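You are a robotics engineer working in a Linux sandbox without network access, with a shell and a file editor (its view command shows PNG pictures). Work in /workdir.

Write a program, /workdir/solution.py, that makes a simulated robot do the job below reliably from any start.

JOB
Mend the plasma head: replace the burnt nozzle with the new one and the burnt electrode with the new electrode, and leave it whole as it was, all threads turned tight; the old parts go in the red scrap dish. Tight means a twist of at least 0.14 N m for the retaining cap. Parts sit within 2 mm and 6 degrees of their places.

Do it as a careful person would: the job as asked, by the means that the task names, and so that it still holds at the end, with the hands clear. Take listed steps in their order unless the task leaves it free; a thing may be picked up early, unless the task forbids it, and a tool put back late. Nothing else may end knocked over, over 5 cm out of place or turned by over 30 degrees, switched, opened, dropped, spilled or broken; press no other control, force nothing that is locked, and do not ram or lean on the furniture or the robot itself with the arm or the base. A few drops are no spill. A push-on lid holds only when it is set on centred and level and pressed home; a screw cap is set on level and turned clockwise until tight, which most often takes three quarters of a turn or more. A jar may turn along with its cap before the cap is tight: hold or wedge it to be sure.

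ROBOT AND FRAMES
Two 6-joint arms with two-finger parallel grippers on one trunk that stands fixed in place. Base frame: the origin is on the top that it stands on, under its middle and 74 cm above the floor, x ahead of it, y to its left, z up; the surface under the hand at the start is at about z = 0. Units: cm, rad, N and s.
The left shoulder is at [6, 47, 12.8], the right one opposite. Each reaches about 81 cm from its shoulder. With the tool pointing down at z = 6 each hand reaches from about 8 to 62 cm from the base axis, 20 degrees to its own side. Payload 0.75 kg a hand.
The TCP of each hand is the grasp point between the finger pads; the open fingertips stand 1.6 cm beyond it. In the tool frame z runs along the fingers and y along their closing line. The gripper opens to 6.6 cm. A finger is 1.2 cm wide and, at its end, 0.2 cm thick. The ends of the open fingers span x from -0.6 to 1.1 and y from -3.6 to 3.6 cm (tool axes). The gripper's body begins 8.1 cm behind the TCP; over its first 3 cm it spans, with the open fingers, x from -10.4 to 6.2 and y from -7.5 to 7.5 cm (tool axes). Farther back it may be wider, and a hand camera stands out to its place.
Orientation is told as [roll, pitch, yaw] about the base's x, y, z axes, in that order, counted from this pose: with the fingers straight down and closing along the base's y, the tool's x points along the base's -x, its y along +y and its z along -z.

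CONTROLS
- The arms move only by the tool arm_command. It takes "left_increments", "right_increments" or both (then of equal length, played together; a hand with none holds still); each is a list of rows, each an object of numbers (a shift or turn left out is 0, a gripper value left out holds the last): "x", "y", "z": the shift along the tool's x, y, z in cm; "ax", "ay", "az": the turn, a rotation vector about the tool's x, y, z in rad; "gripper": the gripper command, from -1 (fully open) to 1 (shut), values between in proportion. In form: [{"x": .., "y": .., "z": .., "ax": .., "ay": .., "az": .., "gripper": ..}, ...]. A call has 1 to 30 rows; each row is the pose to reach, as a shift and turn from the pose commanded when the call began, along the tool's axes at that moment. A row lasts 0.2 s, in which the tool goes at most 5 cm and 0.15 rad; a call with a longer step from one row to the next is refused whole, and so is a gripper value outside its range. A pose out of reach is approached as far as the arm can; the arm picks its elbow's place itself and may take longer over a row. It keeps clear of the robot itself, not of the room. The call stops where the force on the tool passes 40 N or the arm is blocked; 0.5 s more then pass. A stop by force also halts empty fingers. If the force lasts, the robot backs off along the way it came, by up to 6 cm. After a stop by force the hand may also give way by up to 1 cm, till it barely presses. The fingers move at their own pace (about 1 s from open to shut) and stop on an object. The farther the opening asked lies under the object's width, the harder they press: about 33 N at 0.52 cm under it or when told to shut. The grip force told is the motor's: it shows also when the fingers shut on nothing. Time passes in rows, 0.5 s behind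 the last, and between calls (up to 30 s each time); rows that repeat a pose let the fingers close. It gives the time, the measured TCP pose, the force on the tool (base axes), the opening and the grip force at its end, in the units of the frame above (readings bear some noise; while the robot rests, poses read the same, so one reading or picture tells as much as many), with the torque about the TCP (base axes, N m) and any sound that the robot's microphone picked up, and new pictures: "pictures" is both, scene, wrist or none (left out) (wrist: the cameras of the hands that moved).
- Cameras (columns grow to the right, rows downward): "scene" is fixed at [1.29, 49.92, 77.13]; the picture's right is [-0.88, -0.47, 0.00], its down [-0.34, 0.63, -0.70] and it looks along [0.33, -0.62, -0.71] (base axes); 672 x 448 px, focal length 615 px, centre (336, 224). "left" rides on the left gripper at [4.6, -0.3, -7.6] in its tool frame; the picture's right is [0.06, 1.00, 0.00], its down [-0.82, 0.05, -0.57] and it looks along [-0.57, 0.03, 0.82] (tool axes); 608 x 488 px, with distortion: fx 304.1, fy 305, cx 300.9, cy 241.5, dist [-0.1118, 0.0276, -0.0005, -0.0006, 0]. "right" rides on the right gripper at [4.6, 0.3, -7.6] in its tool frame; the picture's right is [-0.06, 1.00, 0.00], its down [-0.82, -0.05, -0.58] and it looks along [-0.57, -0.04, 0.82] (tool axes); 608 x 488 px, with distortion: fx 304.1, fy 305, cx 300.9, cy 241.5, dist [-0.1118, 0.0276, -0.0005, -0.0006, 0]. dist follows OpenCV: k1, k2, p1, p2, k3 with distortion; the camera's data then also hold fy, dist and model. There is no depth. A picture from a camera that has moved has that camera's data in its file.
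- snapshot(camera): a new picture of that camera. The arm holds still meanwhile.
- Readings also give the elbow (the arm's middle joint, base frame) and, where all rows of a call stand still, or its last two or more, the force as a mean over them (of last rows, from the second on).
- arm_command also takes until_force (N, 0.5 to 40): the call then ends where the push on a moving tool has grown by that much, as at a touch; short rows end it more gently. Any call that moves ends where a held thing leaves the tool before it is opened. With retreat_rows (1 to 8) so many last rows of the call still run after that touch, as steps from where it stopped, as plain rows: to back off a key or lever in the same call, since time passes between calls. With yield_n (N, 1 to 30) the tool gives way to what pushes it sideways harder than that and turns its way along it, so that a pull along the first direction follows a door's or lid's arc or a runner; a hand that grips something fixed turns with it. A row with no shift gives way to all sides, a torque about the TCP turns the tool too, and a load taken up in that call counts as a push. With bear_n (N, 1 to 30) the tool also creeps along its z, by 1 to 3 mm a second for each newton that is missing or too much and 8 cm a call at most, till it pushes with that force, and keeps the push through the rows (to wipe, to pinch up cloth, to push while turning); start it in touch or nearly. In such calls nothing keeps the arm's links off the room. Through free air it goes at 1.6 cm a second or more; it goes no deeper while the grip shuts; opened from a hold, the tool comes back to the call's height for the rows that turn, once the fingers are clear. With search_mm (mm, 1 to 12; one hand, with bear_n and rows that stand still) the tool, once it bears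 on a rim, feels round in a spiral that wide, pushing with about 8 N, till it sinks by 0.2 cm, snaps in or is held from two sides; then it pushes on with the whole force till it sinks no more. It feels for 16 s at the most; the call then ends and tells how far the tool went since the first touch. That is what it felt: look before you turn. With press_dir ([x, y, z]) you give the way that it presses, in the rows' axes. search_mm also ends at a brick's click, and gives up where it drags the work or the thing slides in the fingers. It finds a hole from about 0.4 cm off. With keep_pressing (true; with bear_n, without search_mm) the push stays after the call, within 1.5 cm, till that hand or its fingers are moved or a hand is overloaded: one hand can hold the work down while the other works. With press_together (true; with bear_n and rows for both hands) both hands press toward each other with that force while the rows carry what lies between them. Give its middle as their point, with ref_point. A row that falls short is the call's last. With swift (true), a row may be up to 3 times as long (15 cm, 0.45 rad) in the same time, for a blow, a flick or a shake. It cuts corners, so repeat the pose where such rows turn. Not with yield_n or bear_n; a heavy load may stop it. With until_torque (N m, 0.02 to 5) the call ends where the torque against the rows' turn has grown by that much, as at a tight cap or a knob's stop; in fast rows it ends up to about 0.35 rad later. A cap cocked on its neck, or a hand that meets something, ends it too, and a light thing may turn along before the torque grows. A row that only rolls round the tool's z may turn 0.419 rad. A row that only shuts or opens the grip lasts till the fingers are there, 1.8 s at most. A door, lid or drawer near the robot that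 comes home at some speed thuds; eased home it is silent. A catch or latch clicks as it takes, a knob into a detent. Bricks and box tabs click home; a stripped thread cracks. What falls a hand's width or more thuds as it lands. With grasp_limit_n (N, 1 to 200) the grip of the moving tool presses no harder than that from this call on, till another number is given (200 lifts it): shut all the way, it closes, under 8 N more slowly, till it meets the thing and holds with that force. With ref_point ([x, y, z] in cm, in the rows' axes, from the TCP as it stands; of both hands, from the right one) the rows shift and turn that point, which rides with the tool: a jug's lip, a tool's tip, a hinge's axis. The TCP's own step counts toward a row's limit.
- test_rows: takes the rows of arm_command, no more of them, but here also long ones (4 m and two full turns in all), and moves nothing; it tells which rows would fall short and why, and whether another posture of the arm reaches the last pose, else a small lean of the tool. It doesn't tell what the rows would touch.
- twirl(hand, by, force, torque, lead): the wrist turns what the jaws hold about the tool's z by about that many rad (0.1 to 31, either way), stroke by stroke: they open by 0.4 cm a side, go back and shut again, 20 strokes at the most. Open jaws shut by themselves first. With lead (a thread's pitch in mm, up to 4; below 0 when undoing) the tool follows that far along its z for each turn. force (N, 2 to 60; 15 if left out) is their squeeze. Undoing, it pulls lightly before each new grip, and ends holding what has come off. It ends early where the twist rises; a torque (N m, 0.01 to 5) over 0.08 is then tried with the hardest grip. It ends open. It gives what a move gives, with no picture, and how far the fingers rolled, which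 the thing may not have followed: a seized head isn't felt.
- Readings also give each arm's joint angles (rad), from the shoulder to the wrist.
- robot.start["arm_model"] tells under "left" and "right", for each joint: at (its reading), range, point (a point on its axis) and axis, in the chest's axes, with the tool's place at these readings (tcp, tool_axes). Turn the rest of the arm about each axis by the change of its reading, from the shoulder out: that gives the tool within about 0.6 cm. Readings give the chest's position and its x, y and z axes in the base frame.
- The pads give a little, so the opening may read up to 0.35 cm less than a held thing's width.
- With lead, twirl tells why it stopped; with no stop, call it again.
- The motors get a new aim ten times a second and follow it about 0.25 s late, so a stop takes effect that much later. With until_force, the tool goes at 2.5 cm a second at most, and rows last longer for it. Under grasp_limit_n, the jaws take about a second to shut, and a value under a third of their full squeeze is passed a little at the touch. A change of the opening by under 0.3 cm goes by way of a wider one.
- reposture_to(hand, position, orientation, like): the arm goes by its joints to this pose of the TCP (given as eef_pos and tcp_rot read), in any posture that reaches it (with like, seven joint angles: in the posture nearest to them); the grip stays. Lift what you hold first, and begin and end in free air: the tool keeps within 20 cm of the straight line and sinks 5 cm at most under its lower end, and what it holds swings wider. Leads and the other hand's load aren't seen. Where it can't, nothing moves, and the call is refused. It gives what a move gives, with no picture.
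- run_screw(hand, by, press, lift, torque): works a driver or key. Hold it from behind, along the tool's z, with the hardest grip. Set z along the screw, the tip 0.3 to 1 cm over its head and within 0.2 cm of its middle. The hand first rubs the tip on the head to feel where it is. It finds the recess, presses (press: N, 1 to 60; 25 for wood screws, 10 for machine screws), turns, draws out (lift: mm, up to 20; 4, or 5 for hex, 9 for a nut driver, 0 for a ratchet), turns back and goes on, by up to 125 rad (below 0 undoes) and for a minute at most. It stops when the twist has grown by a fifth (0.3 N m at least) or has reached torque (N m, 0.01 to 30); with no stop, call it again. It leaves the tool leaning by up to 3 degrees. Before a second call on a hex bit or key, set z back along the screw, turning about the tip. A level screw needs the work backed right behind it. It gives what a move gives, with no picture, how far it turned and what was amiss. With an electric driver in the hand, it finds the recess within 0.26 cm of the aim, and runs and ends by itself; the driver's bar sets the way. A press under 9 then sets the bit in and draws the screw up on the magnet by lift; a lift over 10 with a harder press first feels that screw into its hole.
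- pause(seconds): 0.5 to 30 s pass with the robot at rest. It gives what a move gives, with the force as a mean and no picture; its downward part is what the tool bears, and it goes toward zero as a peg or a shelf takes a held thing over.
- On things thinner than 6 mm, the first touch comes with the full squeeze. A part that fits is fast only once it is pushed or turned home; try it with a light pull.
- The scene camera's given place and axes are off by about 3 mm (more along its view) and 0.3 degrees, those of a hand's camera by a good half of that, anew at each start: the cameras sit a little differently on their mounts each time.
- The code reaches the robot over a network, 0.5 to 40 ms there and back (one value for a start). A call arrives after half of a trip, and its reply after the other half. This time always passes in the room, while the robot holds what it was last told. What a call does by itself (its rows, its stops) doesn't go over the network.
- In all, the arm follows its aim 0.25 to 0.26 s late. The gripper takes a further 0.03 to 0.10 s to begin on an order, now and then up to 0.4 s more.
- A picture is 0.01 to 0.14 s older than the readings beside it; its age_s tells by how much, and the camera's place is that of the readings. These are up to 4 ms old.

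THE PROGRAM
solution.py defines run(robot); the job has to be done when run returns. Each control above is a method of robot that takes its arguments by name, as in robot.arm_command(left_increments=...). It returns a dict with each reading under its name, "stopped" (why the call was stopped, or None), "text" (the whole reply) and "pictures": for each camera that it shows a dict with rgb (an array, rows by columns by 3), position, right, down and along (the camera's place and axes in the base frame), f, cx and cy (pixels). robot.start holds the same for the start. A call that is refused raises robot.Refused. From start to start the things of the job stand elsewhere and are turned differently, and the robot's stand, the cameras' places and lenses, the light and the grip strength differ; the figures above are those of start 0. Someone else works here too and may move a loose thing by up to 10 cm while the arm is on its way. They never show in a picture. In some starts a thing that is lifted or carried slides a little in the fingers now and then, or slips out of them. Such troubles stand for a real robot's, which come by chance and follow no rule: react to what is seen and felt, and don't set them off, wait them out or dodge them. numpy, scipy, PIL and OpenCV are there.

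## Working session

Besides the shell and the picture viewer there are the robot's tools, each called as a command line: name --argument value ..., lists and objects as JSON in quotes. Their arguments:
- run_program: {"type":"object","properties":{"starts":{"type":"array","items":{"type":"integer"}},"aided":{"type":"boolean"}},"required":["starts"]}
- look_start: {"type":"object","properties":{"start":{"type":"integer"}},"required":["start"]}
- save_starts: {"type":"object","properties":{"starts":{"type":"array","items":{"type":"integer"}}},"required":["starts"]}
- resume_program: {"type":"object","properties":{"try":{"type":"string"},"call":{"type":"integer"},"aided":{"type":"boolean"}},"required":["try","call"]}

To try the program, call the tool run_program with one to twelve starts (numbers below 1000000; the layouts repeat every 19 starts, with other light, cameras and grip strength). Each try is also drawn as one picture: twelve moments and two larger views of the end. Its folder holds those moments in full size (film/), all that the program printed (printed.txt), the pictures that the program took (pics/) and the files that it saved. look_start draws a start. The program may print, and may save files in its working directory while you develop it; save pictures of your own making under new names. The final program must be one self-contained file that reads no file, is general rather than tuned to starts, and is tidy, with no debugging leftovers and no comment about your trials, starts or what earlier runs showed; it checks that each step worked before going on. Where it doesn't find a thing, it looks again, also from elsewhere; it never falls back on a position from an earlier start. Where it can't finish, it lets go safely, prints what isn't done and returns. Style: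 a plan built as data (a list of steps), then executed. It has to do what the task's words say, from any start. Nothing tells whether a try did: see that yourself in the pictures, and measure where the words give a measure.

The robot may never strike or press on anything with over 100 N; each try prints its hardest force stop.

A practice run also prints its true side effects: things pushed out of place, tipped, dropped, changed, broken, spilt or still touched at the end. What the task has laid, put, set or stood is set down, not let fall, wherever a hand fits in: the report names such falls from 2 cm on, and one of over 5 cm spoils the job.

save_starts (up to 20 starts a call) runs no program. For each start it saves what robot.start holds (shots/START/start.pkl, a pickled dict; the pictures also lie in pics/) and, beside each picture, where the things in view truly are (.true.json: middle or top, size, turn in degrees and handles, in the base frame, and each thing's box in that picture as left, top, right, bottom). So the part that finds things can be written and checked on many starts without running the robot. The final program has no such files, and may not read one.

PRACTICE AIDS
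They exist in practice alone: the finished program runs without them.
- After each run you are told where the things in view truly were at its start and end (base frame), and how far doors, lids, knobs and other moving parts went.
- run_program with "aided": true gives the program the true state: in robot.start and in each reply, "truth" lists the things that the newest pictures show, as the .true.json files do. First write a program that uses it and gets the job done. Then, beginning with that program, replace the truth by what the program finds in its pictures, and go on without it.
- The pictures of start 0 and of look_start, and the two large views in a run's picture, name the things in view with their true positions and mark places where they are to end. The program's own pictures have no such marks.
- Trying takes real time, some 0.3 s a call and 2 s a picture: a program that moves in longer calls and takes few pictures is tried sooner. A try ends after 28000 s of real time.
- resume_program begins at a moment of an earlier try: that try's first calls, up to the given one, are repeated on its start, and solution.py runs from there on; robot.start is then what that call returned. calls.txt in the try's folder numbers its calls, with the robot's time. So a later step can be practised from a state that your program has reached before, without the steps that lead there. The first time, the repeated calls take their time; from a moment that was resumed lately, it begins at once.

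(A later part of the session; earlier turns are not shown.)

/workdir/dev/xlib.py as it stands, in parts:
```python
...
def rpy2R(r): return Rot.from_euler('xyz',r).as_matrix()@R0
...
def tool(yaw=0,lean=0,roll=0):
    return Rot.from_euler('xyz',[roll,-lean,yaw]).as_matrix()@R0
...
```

View /workdir/view/c.png

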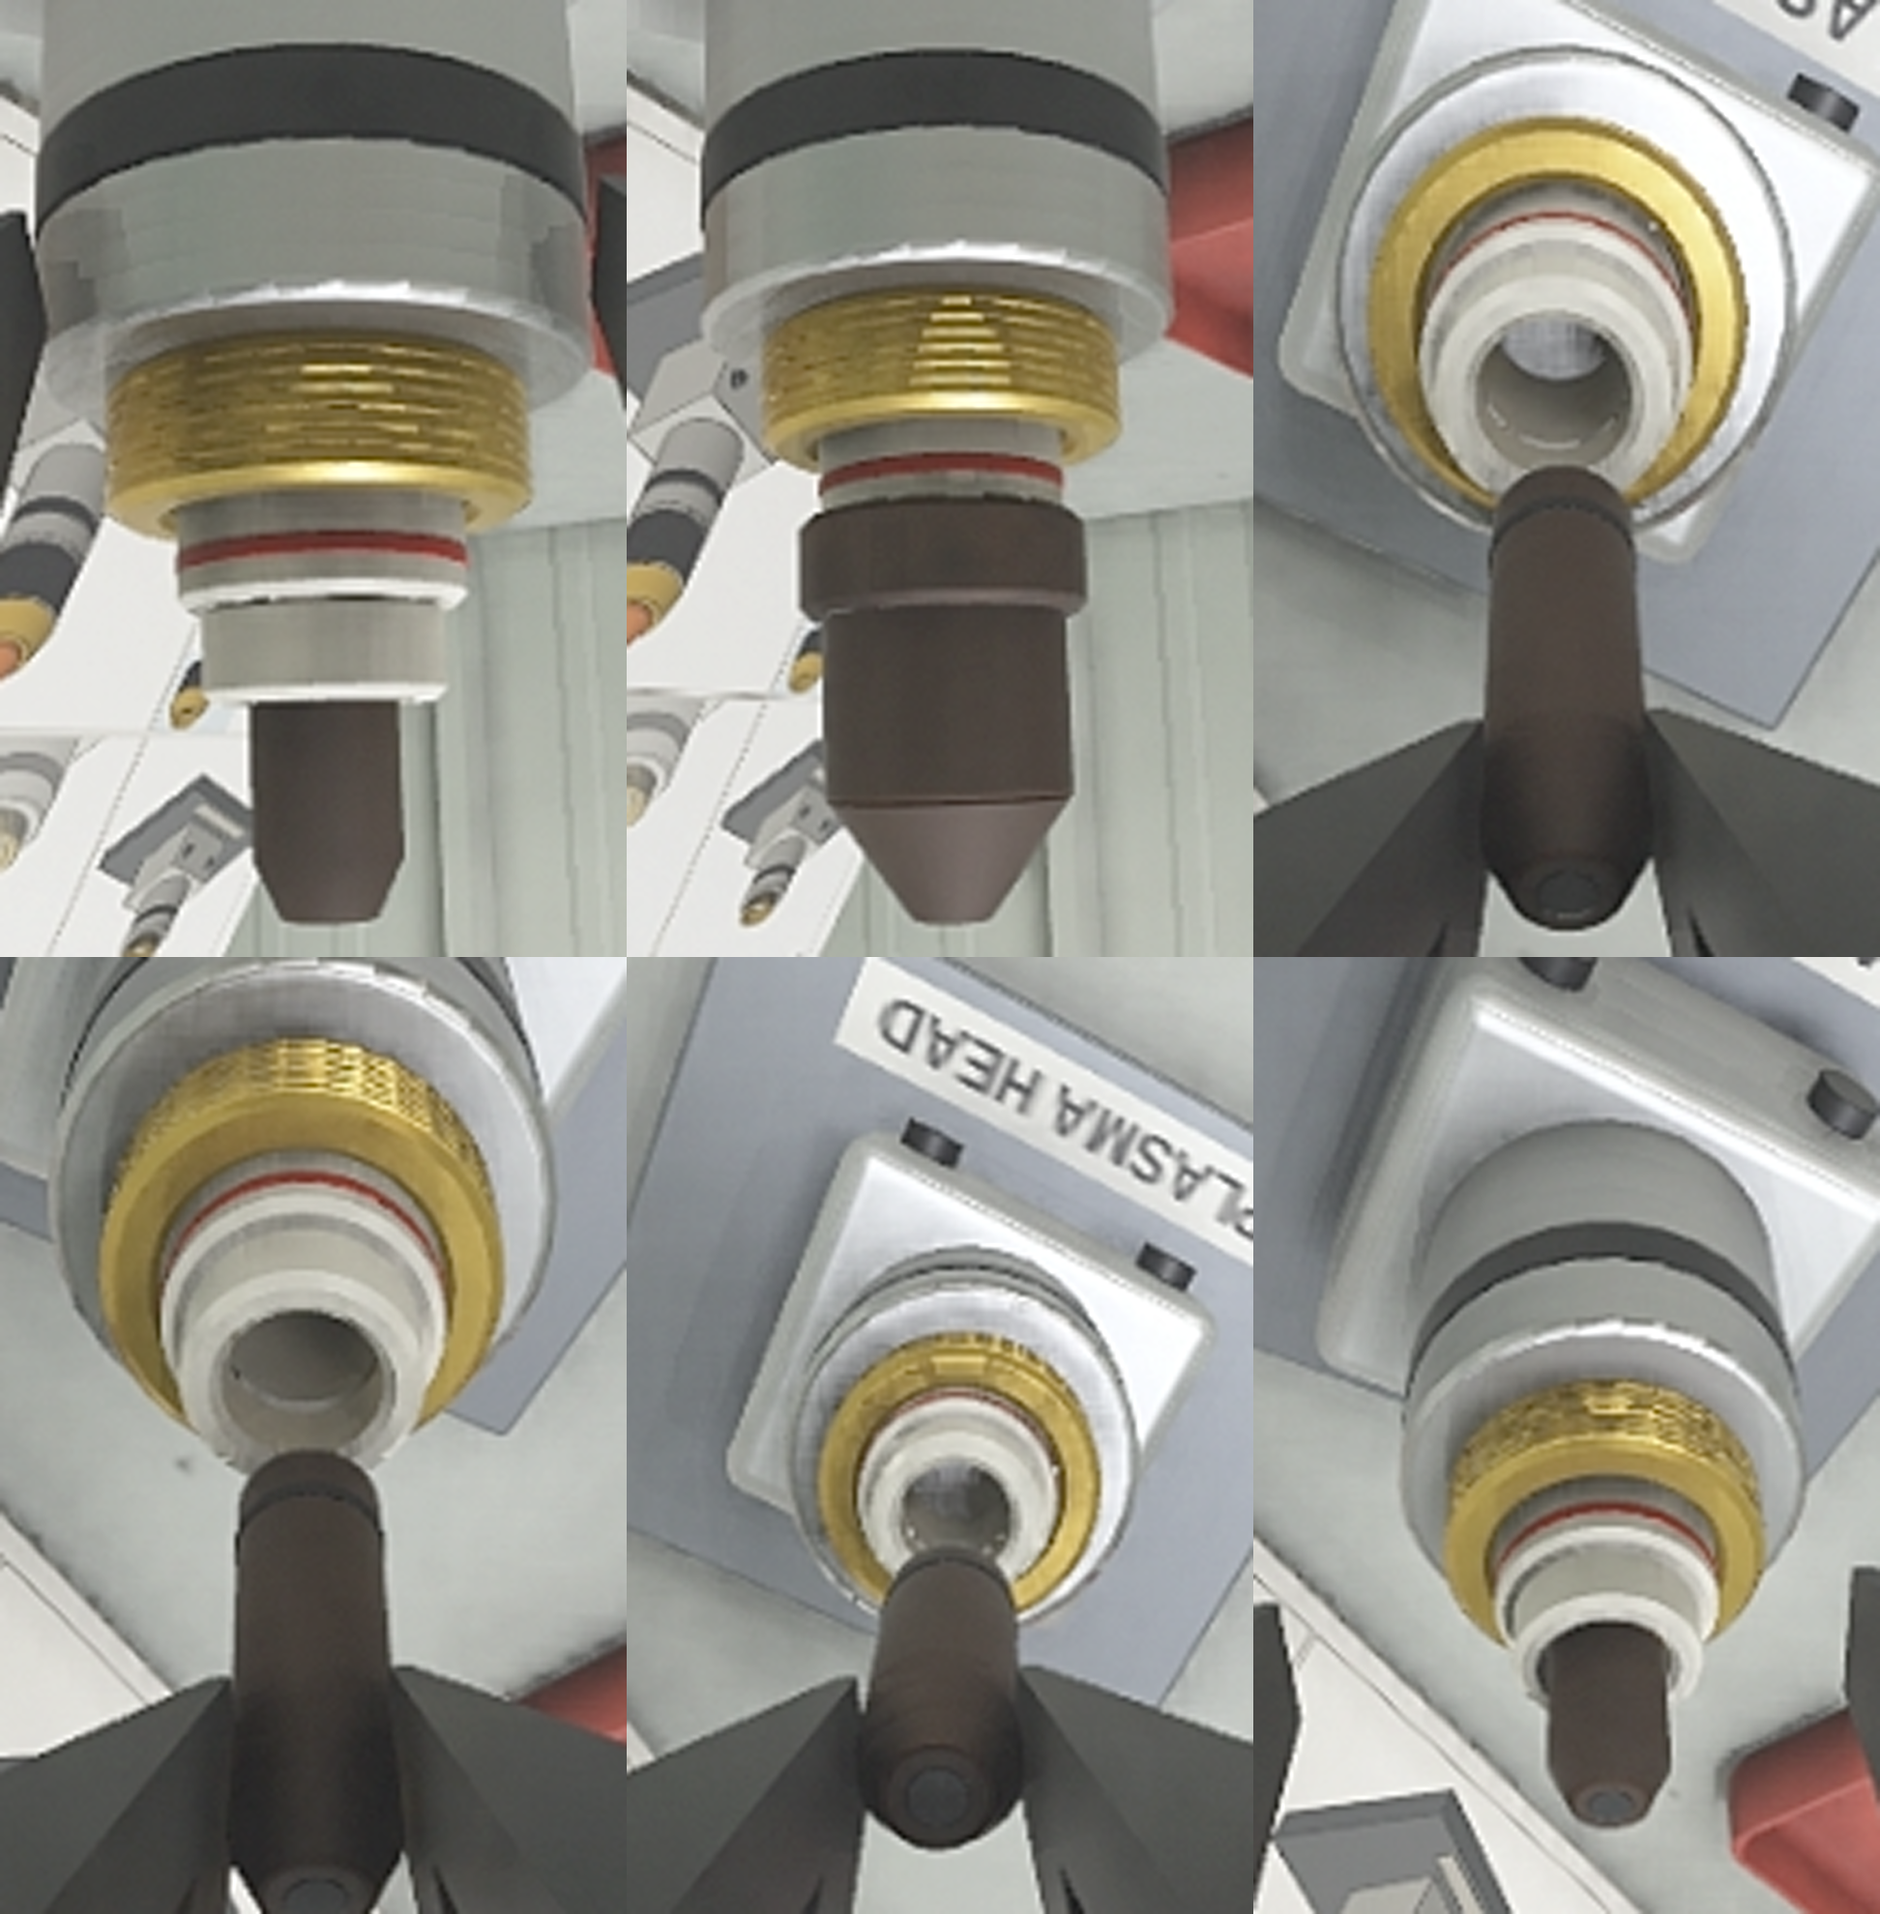

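```bash
cd /workdir; cat > dev/kin.py <<'E'
import numpy as np, pickle
from scipy.spatial.transform import Rotation as Rot
from xlib import rpy2R
IDX=[0,1,3,4,5,6]
class Chain:
    def __init__(s,m,chest=(0,0,12.8)):
        s.at=np.array(m['at'])[IDX]; s.pt=np.array(m['point'])[IDX]+chest; s.ax=np.array(m['axis'])[IDX]; s.ax/=np.linalg.norm(s.ax,axis=1)[:,None]
        s.tcp=np.array(m['tcp'])+chest; s.R=Rot.from_matrix(np.array(m['tool_axes']).T).as_matrix()
    def fk(s,q):
        R=np.eye(3);t=np.zeros(3);A=[];P=[]
        for a,p,d in zip(s.ax,s.pt,q-s.at):
            A.append(R@a);P.append(R@p+t)
            r=Rot.from_rotvec(a*d).as_matrix(); t=t+R@(p-r@p); R=R@r
        p=R@s.tcp+t; A=np.array(A);P=np.array(P)
        return p,R@s.R,np.r_[np.cross(A,p-P).T,A.T]
    def ik(s,p,R,q):
        q=np.array(q,float)
        for i in range(30):
            a,B,J=s.fk(q); e=np.r_[p-a,Rot.from_matrix(R@B.T).as_rotvec()]
            q+=np.linalg.solve(J,e)
            if np.abs(e).max()<1e-6:break
        return q
E
cat > dev/t.py <<'E'
from kin import *
np.set_printoptions(suppress=True,linewidth=200,precision=1)
S=pickle.load(open('shots/0/start.pkl','rb')); ch=Chain(S['arm_model']['right'])
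for run in ['002_start0']:
    L=pickle.load(open(f'runs/{run}/log.pkl','rb')); h='right'
    o=L[0][2]; cp,cR=np.array(o[h+'_eef_pos']),rpy2R(o[h+'_tcp_rot']); qp=None
    for n,k,o in L:
        if n=='arm_command' and h+'_increments' in k:
            r=k[h+'_increments'][-1]; cp=cp+cR@[r.get(a,0) for a in 'xyz']; cR=cR@Rot.from_rotvec([r.get(a,0) for a in('ax','ay','az')]).as_matrix()
        if h+'_eef_pos' not in o: continue
        q=np.array(o[h+'_joint angles'])[IDX]; p,R=np.array(o[h+'_eef_pos']),rpy2R(o[h+'_tcp_rot'])
        qr=ch.ik(p,R,q); qc=ch.ik(cp,cR,q)
        print('qr-q',(qr-q)*1e3,'cmd-read',(qc-qr)*1e3,'moved',(qr-qp)*1e3 if qp is not None else '',o[h+'_wrist_force']); qp=qr
E
python3 dev/t.py
```

```text
qr-q [-0.3 -1.   0.7  0.1  0.9 -1.1] cmd-read [0. 0. 0. 0. 0. 0.] moved  [0.8, 0.2, -0.2]
qr-q [-0.1 -0.8  0.7  0.1  0.6 -0.9] cmd-read [-0.2 -0.2 -0.  -0.   0.3 -0.2] moved [ 0.2  0.2  0.   0.  -0.3  0.2] [0.9, -0.5, 1.1]
qr-q [-0.3 -2.   1.2 -0.2 -0.8 -1. ] cmd-read [  2.3  12.7 -12.9   5.1   6.1  -6.7] moved [ 182.9   86.8 -128.4   -5.4   24.6 -869. ] [-4.3, -10.0, -7.2]
qr-q [ 1.3 -0.6  1.1 -0.1 -0.1  0.8] cmd-read [  2.7   6.5   0.5   5.  -12.   -1.5] moved [  -0.4  228.3 -187.1    0.1  -30.3   -5.3] [-4.8, -11.6, -4.2]
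qr-q [-0.1  1.4 -1.1 -0.1  1.1  0.5] cmd-read [  2.1  12.6 -11.3   5.   -6.3  -1.2] moved [  0.6  78.  -61.3   0.  -16.7  -0.3] [-6.0, -11.6, -4.5]
qr-q [-0.4 -0.6 -0.8 -1.7 -1.1 -1. ] cmd-read [ 0.3  1.6  2.3  7.1 -3.3  5.3] moved [  1.7  11.  -13.6  -1.5  -3.2 693.5] [0.0, 0.5, 2.4]
qr-q [-0.2 -1.2 -0.   0.4  0.1  0.4] cmd-read [ 0.1  2.1 -0.2  5.3 -3.   2.9] moved [  0.2  -0.6   2.7   2.1  -0.9 702.4] [-1.8, -4.4, 0.0]
qr-q [-0.7  0.1 -1.6 -0.8  2.1 -0.2] cmd-read [-1.3 -0.2  1.3  5.2  0.5 -9.5] moved [    1.6     2.3    -1.6    -1.2    -3.  -2087.6] [3.4, 5.1, 4.6]
qr-q [0.7 0.4 0.9 0.4 0.1 0.4] cmd-read [ -0.7 -23.6   4.7   2.5  -4.1   0.9] moved [  -0.6 -388.7  677.5    3.2 -664.   689.6] [6.0, 9.1, 2.3]
qr-q [ 1.  -0.2  0.1 -0.2 -0.4 -0.8] cmd-read [ -4.  -21.2   8.5  32.8  -7.5 -32.5] moved [   3.3 -229.6  539.3  -30.6 -712.5   33.7] [5.3, 6.9, -0.1]
qr-q [-0.8 -0.9  1.   3.2 -1.1 -3.9] cmd-read [ -8.1  14.1   1.6  80.   -3.3 -83.1] moved [   4.1    6.3  113.8  -47.6 -152.7   50.9] [0.3, -0.1, 4.7]
qr-q [-0.4 -0.9 -1.5 -0.8  1.8 -0.1] cmd-read [ -2.6  10.7 -17.9   5.7  18.2  -2.6] moved [  -5.5  189.  -630.5   75.   842.9  -81.1] [-3.6, -7.2, -2.8]
qr-q [ 0.1  0.8 -0.8 -1.   2.4  0.4] cmd-read [ -5.3   8.6 -11.8   6.9   9.2  -5.6] moved [ 0.5  3.7 -8.3 -0.2  9.6  0.5] [-3.9, -7.3, -2.6]
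qr-q [ 0.1  1.5 -0.7 -1.6  0.6  1. ] cmd-read [ -4.5   8.6 -11.    6.5   8.5  -4.7] moved [-3.   1.7 -2.9  1.4  1.2 -3.5] [-5.0, -8.3, -3.7]
qr-q [ 0.5 -0.9 -0.5 -0.9  0.8  0.1] cmd-read [ -5.1  10.6 -13.4   6.7   8.9  -5.3] moved [-1.6 -0.4  0.2  0.7  0.2 -1.8] [-5.2, -7.4, -3.0]
qr-q [-0.1  1.2 -0.7 -0.2  0.8 -0.1] cmd-read [ -3.6  10.1 -11.5   6.    7.4  -3.6] moved [-3.6  2.1 -4.2  1.7  2.  -4.2] [-5.0, -8.0, -3.8]
qr-q [-0.3  0.  -0.4 -0.1 -0.2 -0.3] cmd-read [ -5.6  10.9 -11.9   6.9   7.   -5.9] moved [-0.2  0.8 -1.7  0.1  0.9 -0.2] [-5.8, -8.4, -3.8]
qr-q [ 1.2 -0.6 -0.2 -0.9  1.2  1.7] cmd-read [ -5.2  11.2 -11.3   6.7   6.1  -5.4] moved [-2.5  1.4 -2.8  1.2  1.5 -2.9] [-5.1, -8.4, -3.5]
qr-q [ 0.2  0.9  0.3 -1.6  1.1  2.3] cmd-read [ -4.4  10.3 -10.1   6.3   5.9  -4.5] moved [-2.9  2.6 -3.4  1.4  0.9 -3.4] [-5.5, -7.5, -3.6]
qr-q [-0.1  1.1 -0.3 -1.   1.5  1.8] cmd-read [ -5.2  11.8 -11.7   6.7   6.   -5.5] moved [-1.3  0.2 -0.6  0.6  0.4 -1.5] [-4.4, -8.3, -3.7]
qr-q [-0.4  1.7 -1.7 -0.8  2.4  1.4] cmd-read [-2.8  9.6 -8.1  5.6  4.6 -2.6] moved [-0.3  0.5 -1.4  0.1  0.9 -0.4] [-3.1, -6.4, -3.1]
qr-q [-0.3  1.9 -1.1 -0.9  2.5  1.6] cmd-read [-0.7  7.6 -5.5  4.7  3.9 -0.3] moved [ 0.1  0.3 -0.4 -0.1  0.1  0.1] [-2.4, -3.2, 0.3]
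qr-q [-0.3 -0.1 -1.3 -0.9  2.8  1.6] cmd-read [ 1.4  6.  -3.   3.7  3.   2.2] moved [ 0.  -0.  -0.3 -0.   0.3  0. ] [-3.0, -6.1, -2.1]
qr-q [ 0.4  0.1 -1.7 -1.2  2.9  2.4] cmd-read [ 2.9  4.2 -0.5  3.   2.3  3.9] moved [ 0.7  0.2 -0.3 -0.3  0.1  0.8] [-1.0, -2.1, -0.6]
qr-q [-0.9 -0.3 -1.   1.3  0.7 -0.3] cmd-read [ 5.4  3.   1.1 -0.5  1.9  8. ] moved [-0.3 -0.5  0.6  2.5 -0.1 -1.6] [-1.0, -3.0, -1.1]
qr-q [ 1.3 -0.4 -0.5 -0.7  0.4  0.7] cmd-read [3.4 1.5 2.8 0.5 1.7 5.6] moved [ 4.3 -0.1  0.5 -2.  -0.4  4.9] [0.8, 0.6, 1.3]
qr-q [ 1.1 -0.9  1.3 -1.3 -2.1  2.4] cmd-read [0.7 0.3 3.1 2.2 3.6 1.4] moved [ 4.8 -0.4  1.9 -2.7 -2.4  6.7] [2.3, 2.1, 1.7]
qr-q [ 1.2 -0.8  1.4 -1.  -1.2  0.2] cmd-read [ 0.9 -1.4  4.2  2.9  2.2  2.1] moved [ 2.1  0.1  1.  -1.7  0.9  1.8] [3.4, 4.4, 2.5]
qr-q [ 0.2 -0.1 -0.9 -1.4 -0.7  0.7] cmd-read [ 0.  -3.7  2.6  3.3  1.1  1.2] moved [ 3.1  0.7  3.8 -1.4  0.5  3.5] [2.6, 4.8, 3.3]
qr-q [ 0.2 -0.4 -0.1 -1.9 -1.1  1.9] cmd-read [ 1.2 -5.   4.   2.7  1.   2.5] moved [ 1.  -0.3  0.7 -0.5 -0.4  1.2] [3.4, 3.8, 1.7]
qr-q [ 1.5 -1.3  1.4 -2.5 -1.8  1.4] cmd-read [ 2.1 -5.7  4.5  2.3  1.1  3.6] moved [ 1.3 -0.9  1.6 -0.6 -0.6  1.5] [3.1, 4.1, 1.9]
qr-q [-0.  -0.3  0.4 -1.1 -0.7  0.1] cmd-read [ 1.9 -8.2  4.7  2.  -0.4  4.5] moved [ 2.4  1.   2.  -0.6  1.   1.7] [4.0, 5.3, 2.8]
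qr-q [ 0.8 -0.4 -1.  -1.4 -1.1  1. ] cmd-read [ 1.1 -8.1  4.1  2.3 -0.   3.6] moved [ 0.8 -0.1  0.5 -0.4 -0.4  0.9] [3.6, 4.6, 2.0]
qr-q [-1.   1.8 -0.9 -1.1  2.5  0.1] cmd-read [ 0.9 -8.3  3.9  1.9 -1.6  4.5] moved [ 0.2  0.2  0.2  0.4  1.6 -0.9] [2.1, 2.8, 0.3]
```

```bash
cd /workdir; cat > dev/t.py <<'E'
from kin import *; from xlib import tool
np.set_printoptions(suppress=True,linewidth=220,precision=1)
S=pickle.load(open('shots/0/start.pkl','rb')); ch=Chain(S['arm_model']['right'])
az=np.arctan2(-2.8+47,30.6-6)
for run,c0 in [('002_start0',None),('006_start0',([30.35,-2.45,14.23],tool(az+1.5,0))),('007_start0',([30.35,-2.45,15],tool(az,0)))]:
    L=pickle.load(open(f'runs/{run}/log.pkl','rb')); h='right'
    o=L[0][2]; cp,cR=c0 or (np.array(o[h+'_eef_pos']),rpy2R(o[h+'_tcp_rot'])); qp=None; cp=np.array(cp); qcp=None
    for n,k,o in L:
        if n=='arm_command' and h+'_increments' in k:
            r=k[h+'_increments'][-1]; cp=cp+cR@[r.get(a,0) for a in 'xyz']; cR=cR@Rot.from_rotvec([r.get(a,0) for a in('ax','ay','az')]).as_matrix()
        if h+'_eef_pos' not in o: continue
        q=np.array(o[h+'_joint angles'])[IDX]; p,R=np.array(o[h+'_eef_pos']),rpy2R(o[h+'_tcp_rot'])
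        qr=ch.ik(p,R,q); qc=ch.ik(cp,cR,q); J=ch.fk(q)[2].copy(); J[:3]/=100
        tau=-J.T@np.r_[o[h+'_wrist_force'],o[h+'_ft_torque']]
        if qp is not None: print('%5.1f'%o['clock'],'q',' '.join('%5.2f'%v for v in q[[1,2,4]]),'| dcmd',' '.join('%5.0f'%v for v in (qc-qcp)[[0,1,2,4]]*1e3),'| cmd-q',' '.join('%5.1f'%v for v in (qc-q)[[0,1,2,4]]*1e3),'| tau',' '.join('%5.2f'%v for v in tau[[0,1,2,4]]))
        qp=qr;qcp=qc
E
python3 dev/t.py
```

```text
  2.2 q  0.15  1.28  1.73 | dcmd     0     0     0     0 | cmd-q  -0.3  -1.0   0.7   0.9 | tau  0.41  0.30  0.24 -0.07
  4.5 q  0.24  1.15  1.75 | dcmd   185   100  -141    30 | cmd-q   2.0  10.7 -11.6   5.3 | tau  0.51 -1.43 -3.52 -1.99
  5.6 q  0.46  0.96  1.72 | dcmd    -0   222  -174   -48 | cmd-q   4.0   5.8   1.7 -12.1 | tau  0.73 -1.21 -3.44 -2.73
  6.3 q  0.54  0.90  1.70 | dcmd    -0    84   -73   -11 | cmd-q   2.0  14.0 -12.4  -5.2 | tau  0.22 -1.65 -3.69 -2.85
  8.3 q  0.55  0.89  1.70 | dcmd    -0    -0     0    -0 | cmd-q  -0.1   1.0   1.6  -4.4 | tau -0.12  0.97  0.57 -0.12
 10.0 q  0.55  0.89  1.70 | dcmd    -0    -0     0    -1 | cmd-q  -0.1   0.8  -0.2  -3.0 | tau  0.28  0.26 -0.80 -0.98
 14.1 q  0.55  0.89  1.70 | dcmd     0     0    -0     1 | cmd-q  -1.9  -0.1  -0.2   2.6 | tau  0.26  1.73  2.14  1.00
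 16.0 q  0.16  1.57  1.03 | dcmd    -0  -412   681  -669 | cmd-q   0.0 -23.2   5.6  -4.0 | tau  0.37  0.40  3.26  2.06
 17.4 q -0.07  2.11  0.32 | dcmd     0  -227   543  -716 | cmd-q  -2.9 -21.3   8.7  -7.9 | tau  0.62 -0.40  2.21  1.05
 18.3 q -0.06  2.22  0.17 | dcmd     0    42   107  -148 | cmd-q  -8.9  13.2   2.6  -4.4 | tau  0.18  1.88  1.70  0.51
 19.6 q  0.13  1.59  1.01 | dcmd    -0   186  -650   864 | cmd-q  -3.0   9.8 -19.4  20.0 | tau  0.17 -0.74 -2.79 -1.59
 20.4 q  0.13  1.58  1.02 | dcmd    -2     2    -2     1 | cmd-q  -5.1   9.4 -12.6  11.5 | tau  0.02 -0.51 -2.65 -1.52
 21.1 q  0.13  1.58  1.02 | dcmd    -2     2    -2     1 | cmd-q  -4.3  10.1 -11.7   9.1 | tau -0.15 -0.92 -3.36 -1.85
 21.8 q  0.14  1.58  1.02 | dcmd    -2     2    -2     1 | cmd-q  -4.5   9.7 -13.9   9.6 | tau -0.41 -0.64 -2.94 -1.66
 22.5 q  0.14  1.58  1.02 | dcmd    -2     2    -2     1 | cmd-q  -3.7  11.3 -12.1   8.2 | tau -0.21 -1.00 -3.34 -1.82
 23.2 q  0.14  1.57  1.02 | dcmd    -2     2    -2     1 | cmd-q  -5.9  10.9 -12.3   6.8 | tau -0.44 -0.95 -3.51 -1.95
 23.9 q  0.14  1.57  1.02 | dcmd    -2     2    -2     1 | cmd-q  -4.0  10.6 -11.5   7.4 | tau -0.13 -0.86 -3.34 -1.89
 24.7 q  0.14  1.57  1.03 | dcmd    -2     2    -2     1 | cmd-q  -4.2  11.2  -9.8   7.0 | tau -0.47 -0.94 -3.24 -1.79
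 25.4 q  0.14  1.57  1.03 | dcmd    -2     2    -2     1 | cmd-q  -5.3  12.9 -12.0   7.6 | tau  0.14 -0.96 -3.29 -1.81
 26.1 q  0.14  1.57  1.03 | dcmd     2    -2     2    -1 | cmd-q  -3.2  11.2  -9.8   7.0 | tau  0.22 -0.79 -2.53 -1.32
 26.8 q  0.14  1.57  1.03 | dcmd     2    -2     2    -1 | cmd-q  -1.0   9.6  -6.5   6.4 | tau -0.26  0.56 -0.62 -0.55
 27.5 q  0.14  1.57  1.03 | dcmd     2    -2     2    -1 | cmd-q   1.1   5.9  -4.3   5.8 | tau  0.17 -0.40 -2.14 -1.24
 28.3 q  0.14  1.57  1.03 | dcmd     2    -2     2    -1 | cmd-q   3.3   4.3  -2.1   5.2 | tau  0.06 -0.02 -0.63 -0.35
 29.0 q  0.14  1.57  1.03 | dcmd     2    -2     2    -1 | cmd-q   4.5   2.7   0.1   2.6 | tau  0.27 -0.22 -1.00 -0.55
 29.7 q  0.14  1.57  1.03 | dcmd     2    -2     2    -1 | cmd-q   4.7   1.1   2.3   2.1 | tau  0.17  0.59  0.72  0.30
 30.4 q  0.14  1.57  1.03 | dcmd     2    -2     2    -1 | cmd-q   1.9  -0.6   4.4   1.5 | tau  0.45  0.77  1.45  0.83
 31.1 q  0.14  1.57  1.03 | dcmd     2    -2     2    -1 | cmd-q   2.0  -2.2   5.6   1.0 | tau  0.41  0.91  2.25  1.27
 31.9 q  0.14  1.57  1.03 | dcmd     2    -2     2    -1 | cmd-q   0.2  -3.8   1.7   0.4 | tau -0.02  1.08  2.32  1.10
 32.6 q  0.14  1.57  1.03 | dcmd     2    -2     2    -1 | cmd-q   1.4  -5.4   3.9  -0.1 | tau  0.54  0.52  1.78  1.06
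 33.3 q  0.14  1.57  1.03 | dcmd     2    -2     2    -1 | cmd-q   3.7  -6.9   6.0  -0.6 | tau  0.34  0.52  1.80  1.01
 34.0 q  0.14  1.58  1.03 | dcmd     2    -2     2    -1 | cmd-q   1.9  -8.5   5.1  -1.2 | tau  0.44  0.79  2.40  1.28
 35.3 q  0.14  1.58  1.03 | dcmd     0    -0     0    -0 | cmd-q   1.9  -8.5   3.1  -1.2 | tau  0.47  0.50  1.95  1.10
 37.8 q  0.14  1.58  1.03 | dcmd     0     0    -0     0 | cmd-q  -0.1  -6.5   3.1   0.8 | tau  0.22 -0.13  0.84  0.60
 82.7 q  0.56  1.03  1.57 | dcmd     0    -4   -36    40 | cmd-q  -1.8 -17.7  -9.8   7.2 | tau -0.08 -2.09 -2.16 -0.71
 83.8 q  0.56  0.98  1.62 | dcmd    -0     2   -54    52 | cmd-q  -1.8 -14.6 -12.5   9.7 | tau -0.06 -2.21 -2.53 -1.06
 85.0 q  0.56  0.91  1.68 | dcmd    -0     6   -61    54 | cmd-q  -1.8  -8.4  -7.0   5.1 | tau  0.07 -2.42 -3.26 -1.71
 86.1 q  0.56  0.85  1.73 | dcmd    -0    11   -69    58 | cmd-q  -1.8   4.6 -15.4   7.4 | tau  0.44 -2.96 -3.90 -2.14
 87.7 q  0.56  0.83  1.75 | dcmd    -0     0    -1     1 | cmd-q  -1.9   3.0   0.0  -3.6 | tau -0.57 -2.38 -4.31 -3.09
 89.2 q  0.09  1.57  1.50 | dcmd   119  -505   755  -250 | cmd-q   7.4 -27.3  15.2  -5.5 | tau  0.26 -0.64  2.65  2.09
 90.7 q  0.21  1.90  1.02 | dcmd    -0   154   323  -477 | cmd-q   3.4   9.3   8.3  -4.3 | tau  0.02  1.18  1.24  0.14
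 92.6 q  0.25  1.94  0.93 | dcmd    -0    48    31   -80 | cmd-q   1.4  10.7   2.6   1.1 | tau  0.18  0.82  0.72 -0.04
 94.4 q  0.25  1.94  0.93 | dcmd     0     0     0     0 | cmd-q   1.4  10.7   2.6   1.1 | tau  0.12 -0.41 -0.49 -0.04
 95.5 q  0.17  1.86  1.13 | dcmd     0  -111   -93   204 | cmd-q   0.4 -16.1 -13.9  10.4 | tau  0.08 -1.64 -0.92  0.31
 97.0 q -0.05  1.69  1.52 | dcmd    22  -211  -184   395 | cmd-q   4.1 -11.3 -21.6  10.2 | tau  0.42 -1.29 -0.79  0.38
 98.5 q  0.13  1.58  1.03 | dcmd  -149   199   -94  -505 | cmd-q  -5.0   9.8 -12.4  -4.0 | tau -0.16 -0.69 -3.04 -1.97
100.0 q  0.02  2.12  0.23 | dcmd     0  -146   562  -816 | cmd-q  -1.9 -20.8  10.4 -12.2 | tau -0.56 -0.60  2.32  1.03
101.3 q  0.13  1.59  1.02 | dcmd    -0   146  -562   816 | cmd-q  -2.0  11.8 -15.4  11.0 | tau  0.37 -0.78 -3.11 -1.83
103.2 q  0.56  0.87  1.71 | dcmd     8   422  -697   676 | cmd-q   0.7   2.5   6.4  -5.5 | tau  0.36 -1.56 -3.84 -2.87
105.1 q  0.56  1.01  1.58 | dcmd     0   -12   154  -142 | cmd-q  -1.3 -11.3  20.2 -13.4 | tau -0.02  1.04  2.19  1.35
106.3 q  0.56  1.02  1.57 | dcmd     0    -3    12    -9 | cmd-q  -0.9 -14.2  19.7 -12.1 | tau -0.02  1.43  2.44  1.36
108.4 q  0.56  1.03  1.56 | dcmd     0     0    -0     0 | cmd-q  -0.9 -14.2   7.7  -5.1 | tau -0.21  0.07 -1.08 -1.01
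109.8 q  0.56  0.98  1.61 | dcmd    -0     1   -58    57 | cmd-q  -0.9 -13.4  -0.4   2.2 | tau -0.13 -2.10 -3.11 -1.65
110.9 q  0.56  0.92  1.67 | dcmd    -0     5   -58    53 | cmd-q  -0.9  -6.6   4.4  -0.4 | tau -0.02 -2.46 -3.86 -2.26
112.6 q  0.58  0.78  1.78 | dcmd    -0    24  -143   119 | cmd-q  -0.9   1.8   1.5   1.2 | tau -0.12 -2.42 -4.12 -2.84
114.3 q -0.03  1.69  1.50 | dcmd   -56  -636   918  -282 | cmd-q  -7.6 -25.0  11.5  -2.1 | tau -0.24 -0.24  2.46  1.69
116.1 q  0.15  1.98  1.00 | dcmd    29   221   288  -510 | cmd-q   6.9  13.5   8.7  -8.9 | tau -0.06  1.12  1.10  0.09
118.2 q  0.21  2.02  0.90 | dcmd     0    59    36   -95 | cmd-q   2.9  11.8   5.7  -3.1 | tau  0.38  1.12  1.27  0.16
119.9 q  0.21  2.02  0.90 | dcmd     0     0     0     0 | cmd-q   2.9  11.8   5.7  -3.1 | tau  0.04  0.28  0.24  0.01
121.0 q  0.12  1.94  1.11 | dcmd    -0  -125   -99   224 | cmd-q   2.9 -17.2 -11.2   7.8 | tau  0.00 -1.46 -1.03  0.20
122.6 q -0.04  1.70  1.50 | dcmd   -29  -156  -225   381 | cmd-q  -5.6 -20.0  -0.5   3.9 | tau -0.47 -1.33 -0.66  0.49
124.1 q  0.13  1.64  0.98 | dcmd    48   210   -75  -536 | cmd-q  -5.0  19.3 -14.2 -10.7 | tau  0.02 -0.81 -3.35 -2.10
125.4 q  0.09  2.07  0.21 | dcmd     0   -80   451  -771 | cmd-q  -4.9 -21.8   9.6 -13.5 | tau -0.09 -0.73  2.33  1.10
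126.9 q  0.13  1.61  1.00 | dcmd    -0    74  -476   803 | cmd-q  -5.0  13.1  -7.7   0.0 | tau -0.46 -0.65 -3.30 -1.93
128.8 q  0.55  0.92  1.67 | dcmd     8   407  -675   668 | cmd-q  -0.9   5.4   1.4  -4.4 | tau -0.12 -1.56 -3.89 -2.79
130.7 q  0.55  1.02  1.57 | dcmd     0    -6   116  -111 | cmd-q  -0.9  -2.2  24.7 -17.1 | tau  0.10  1.81  1.47  0.25
133.6 q  0.55  1.02  1.57 | dcmd     0    -0     0    -0 | cmd-q  -0.9  -4.2  22.7 -15.1 | tau -0.28  1.92  1.13 -0.10
135.0 q  0.55  0.99  1.61 | dcmd    -0     1   -58    57 | cmd-q  -0.9  -3.4  -3.4   0.2 | tau -0.11 -1.97 -3.47 -2.03
136.1 q  0.55  0.93  1.66 | dcmd    -0     5   -58    53 | cmd-q  -0.9   3.4  -5.6   1.6 | tau -0.26 -1.99 -3.79 -2.44
137.8 q  0.57  0.79  1.78 | dcmd    -0    24  -143   119 | cmd-q  -0.9   5.8  -3.5   1.2 | tau -0.00 -1.88 -4.14 -3.18
138.8 q  0.48  1.05  1.62 | dcmd     0  -115   294  -179 | cmd-q  -0.6 -17.3  23.1 -13.4 | tau -0.25  3.45  4.44  2.02
139.7 q  0.70  0.69  1.75 | dcmd    -1   255  -406   151 | cmd-q  -1.4  21.4 -18.6  10.6 | tau  0.32  0.28 -2.29 -2.81
141.0 q  0.26  1.46  1.02 | dcmd     2  -465   798  -733 | cmd-q  -0.5  -7.7  11.8   3.4 | tau  0.30  3.34  5.20  2.52
141.7 q  0.18  1.59  0.97 | dcmd     1   -99   139   -40 | cmd-q  -1.7 -30.1  15.0  10.5 | tau  0.51 -0.33  5.17  3.67
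143.2 q  0.04  1.96  0.47 | dcmd     2  -142   469  -727 | cmd-q   0.7 -31.3 119.4 -219.5 | tau  0.28 -0.44 -2.38 -1.15
```

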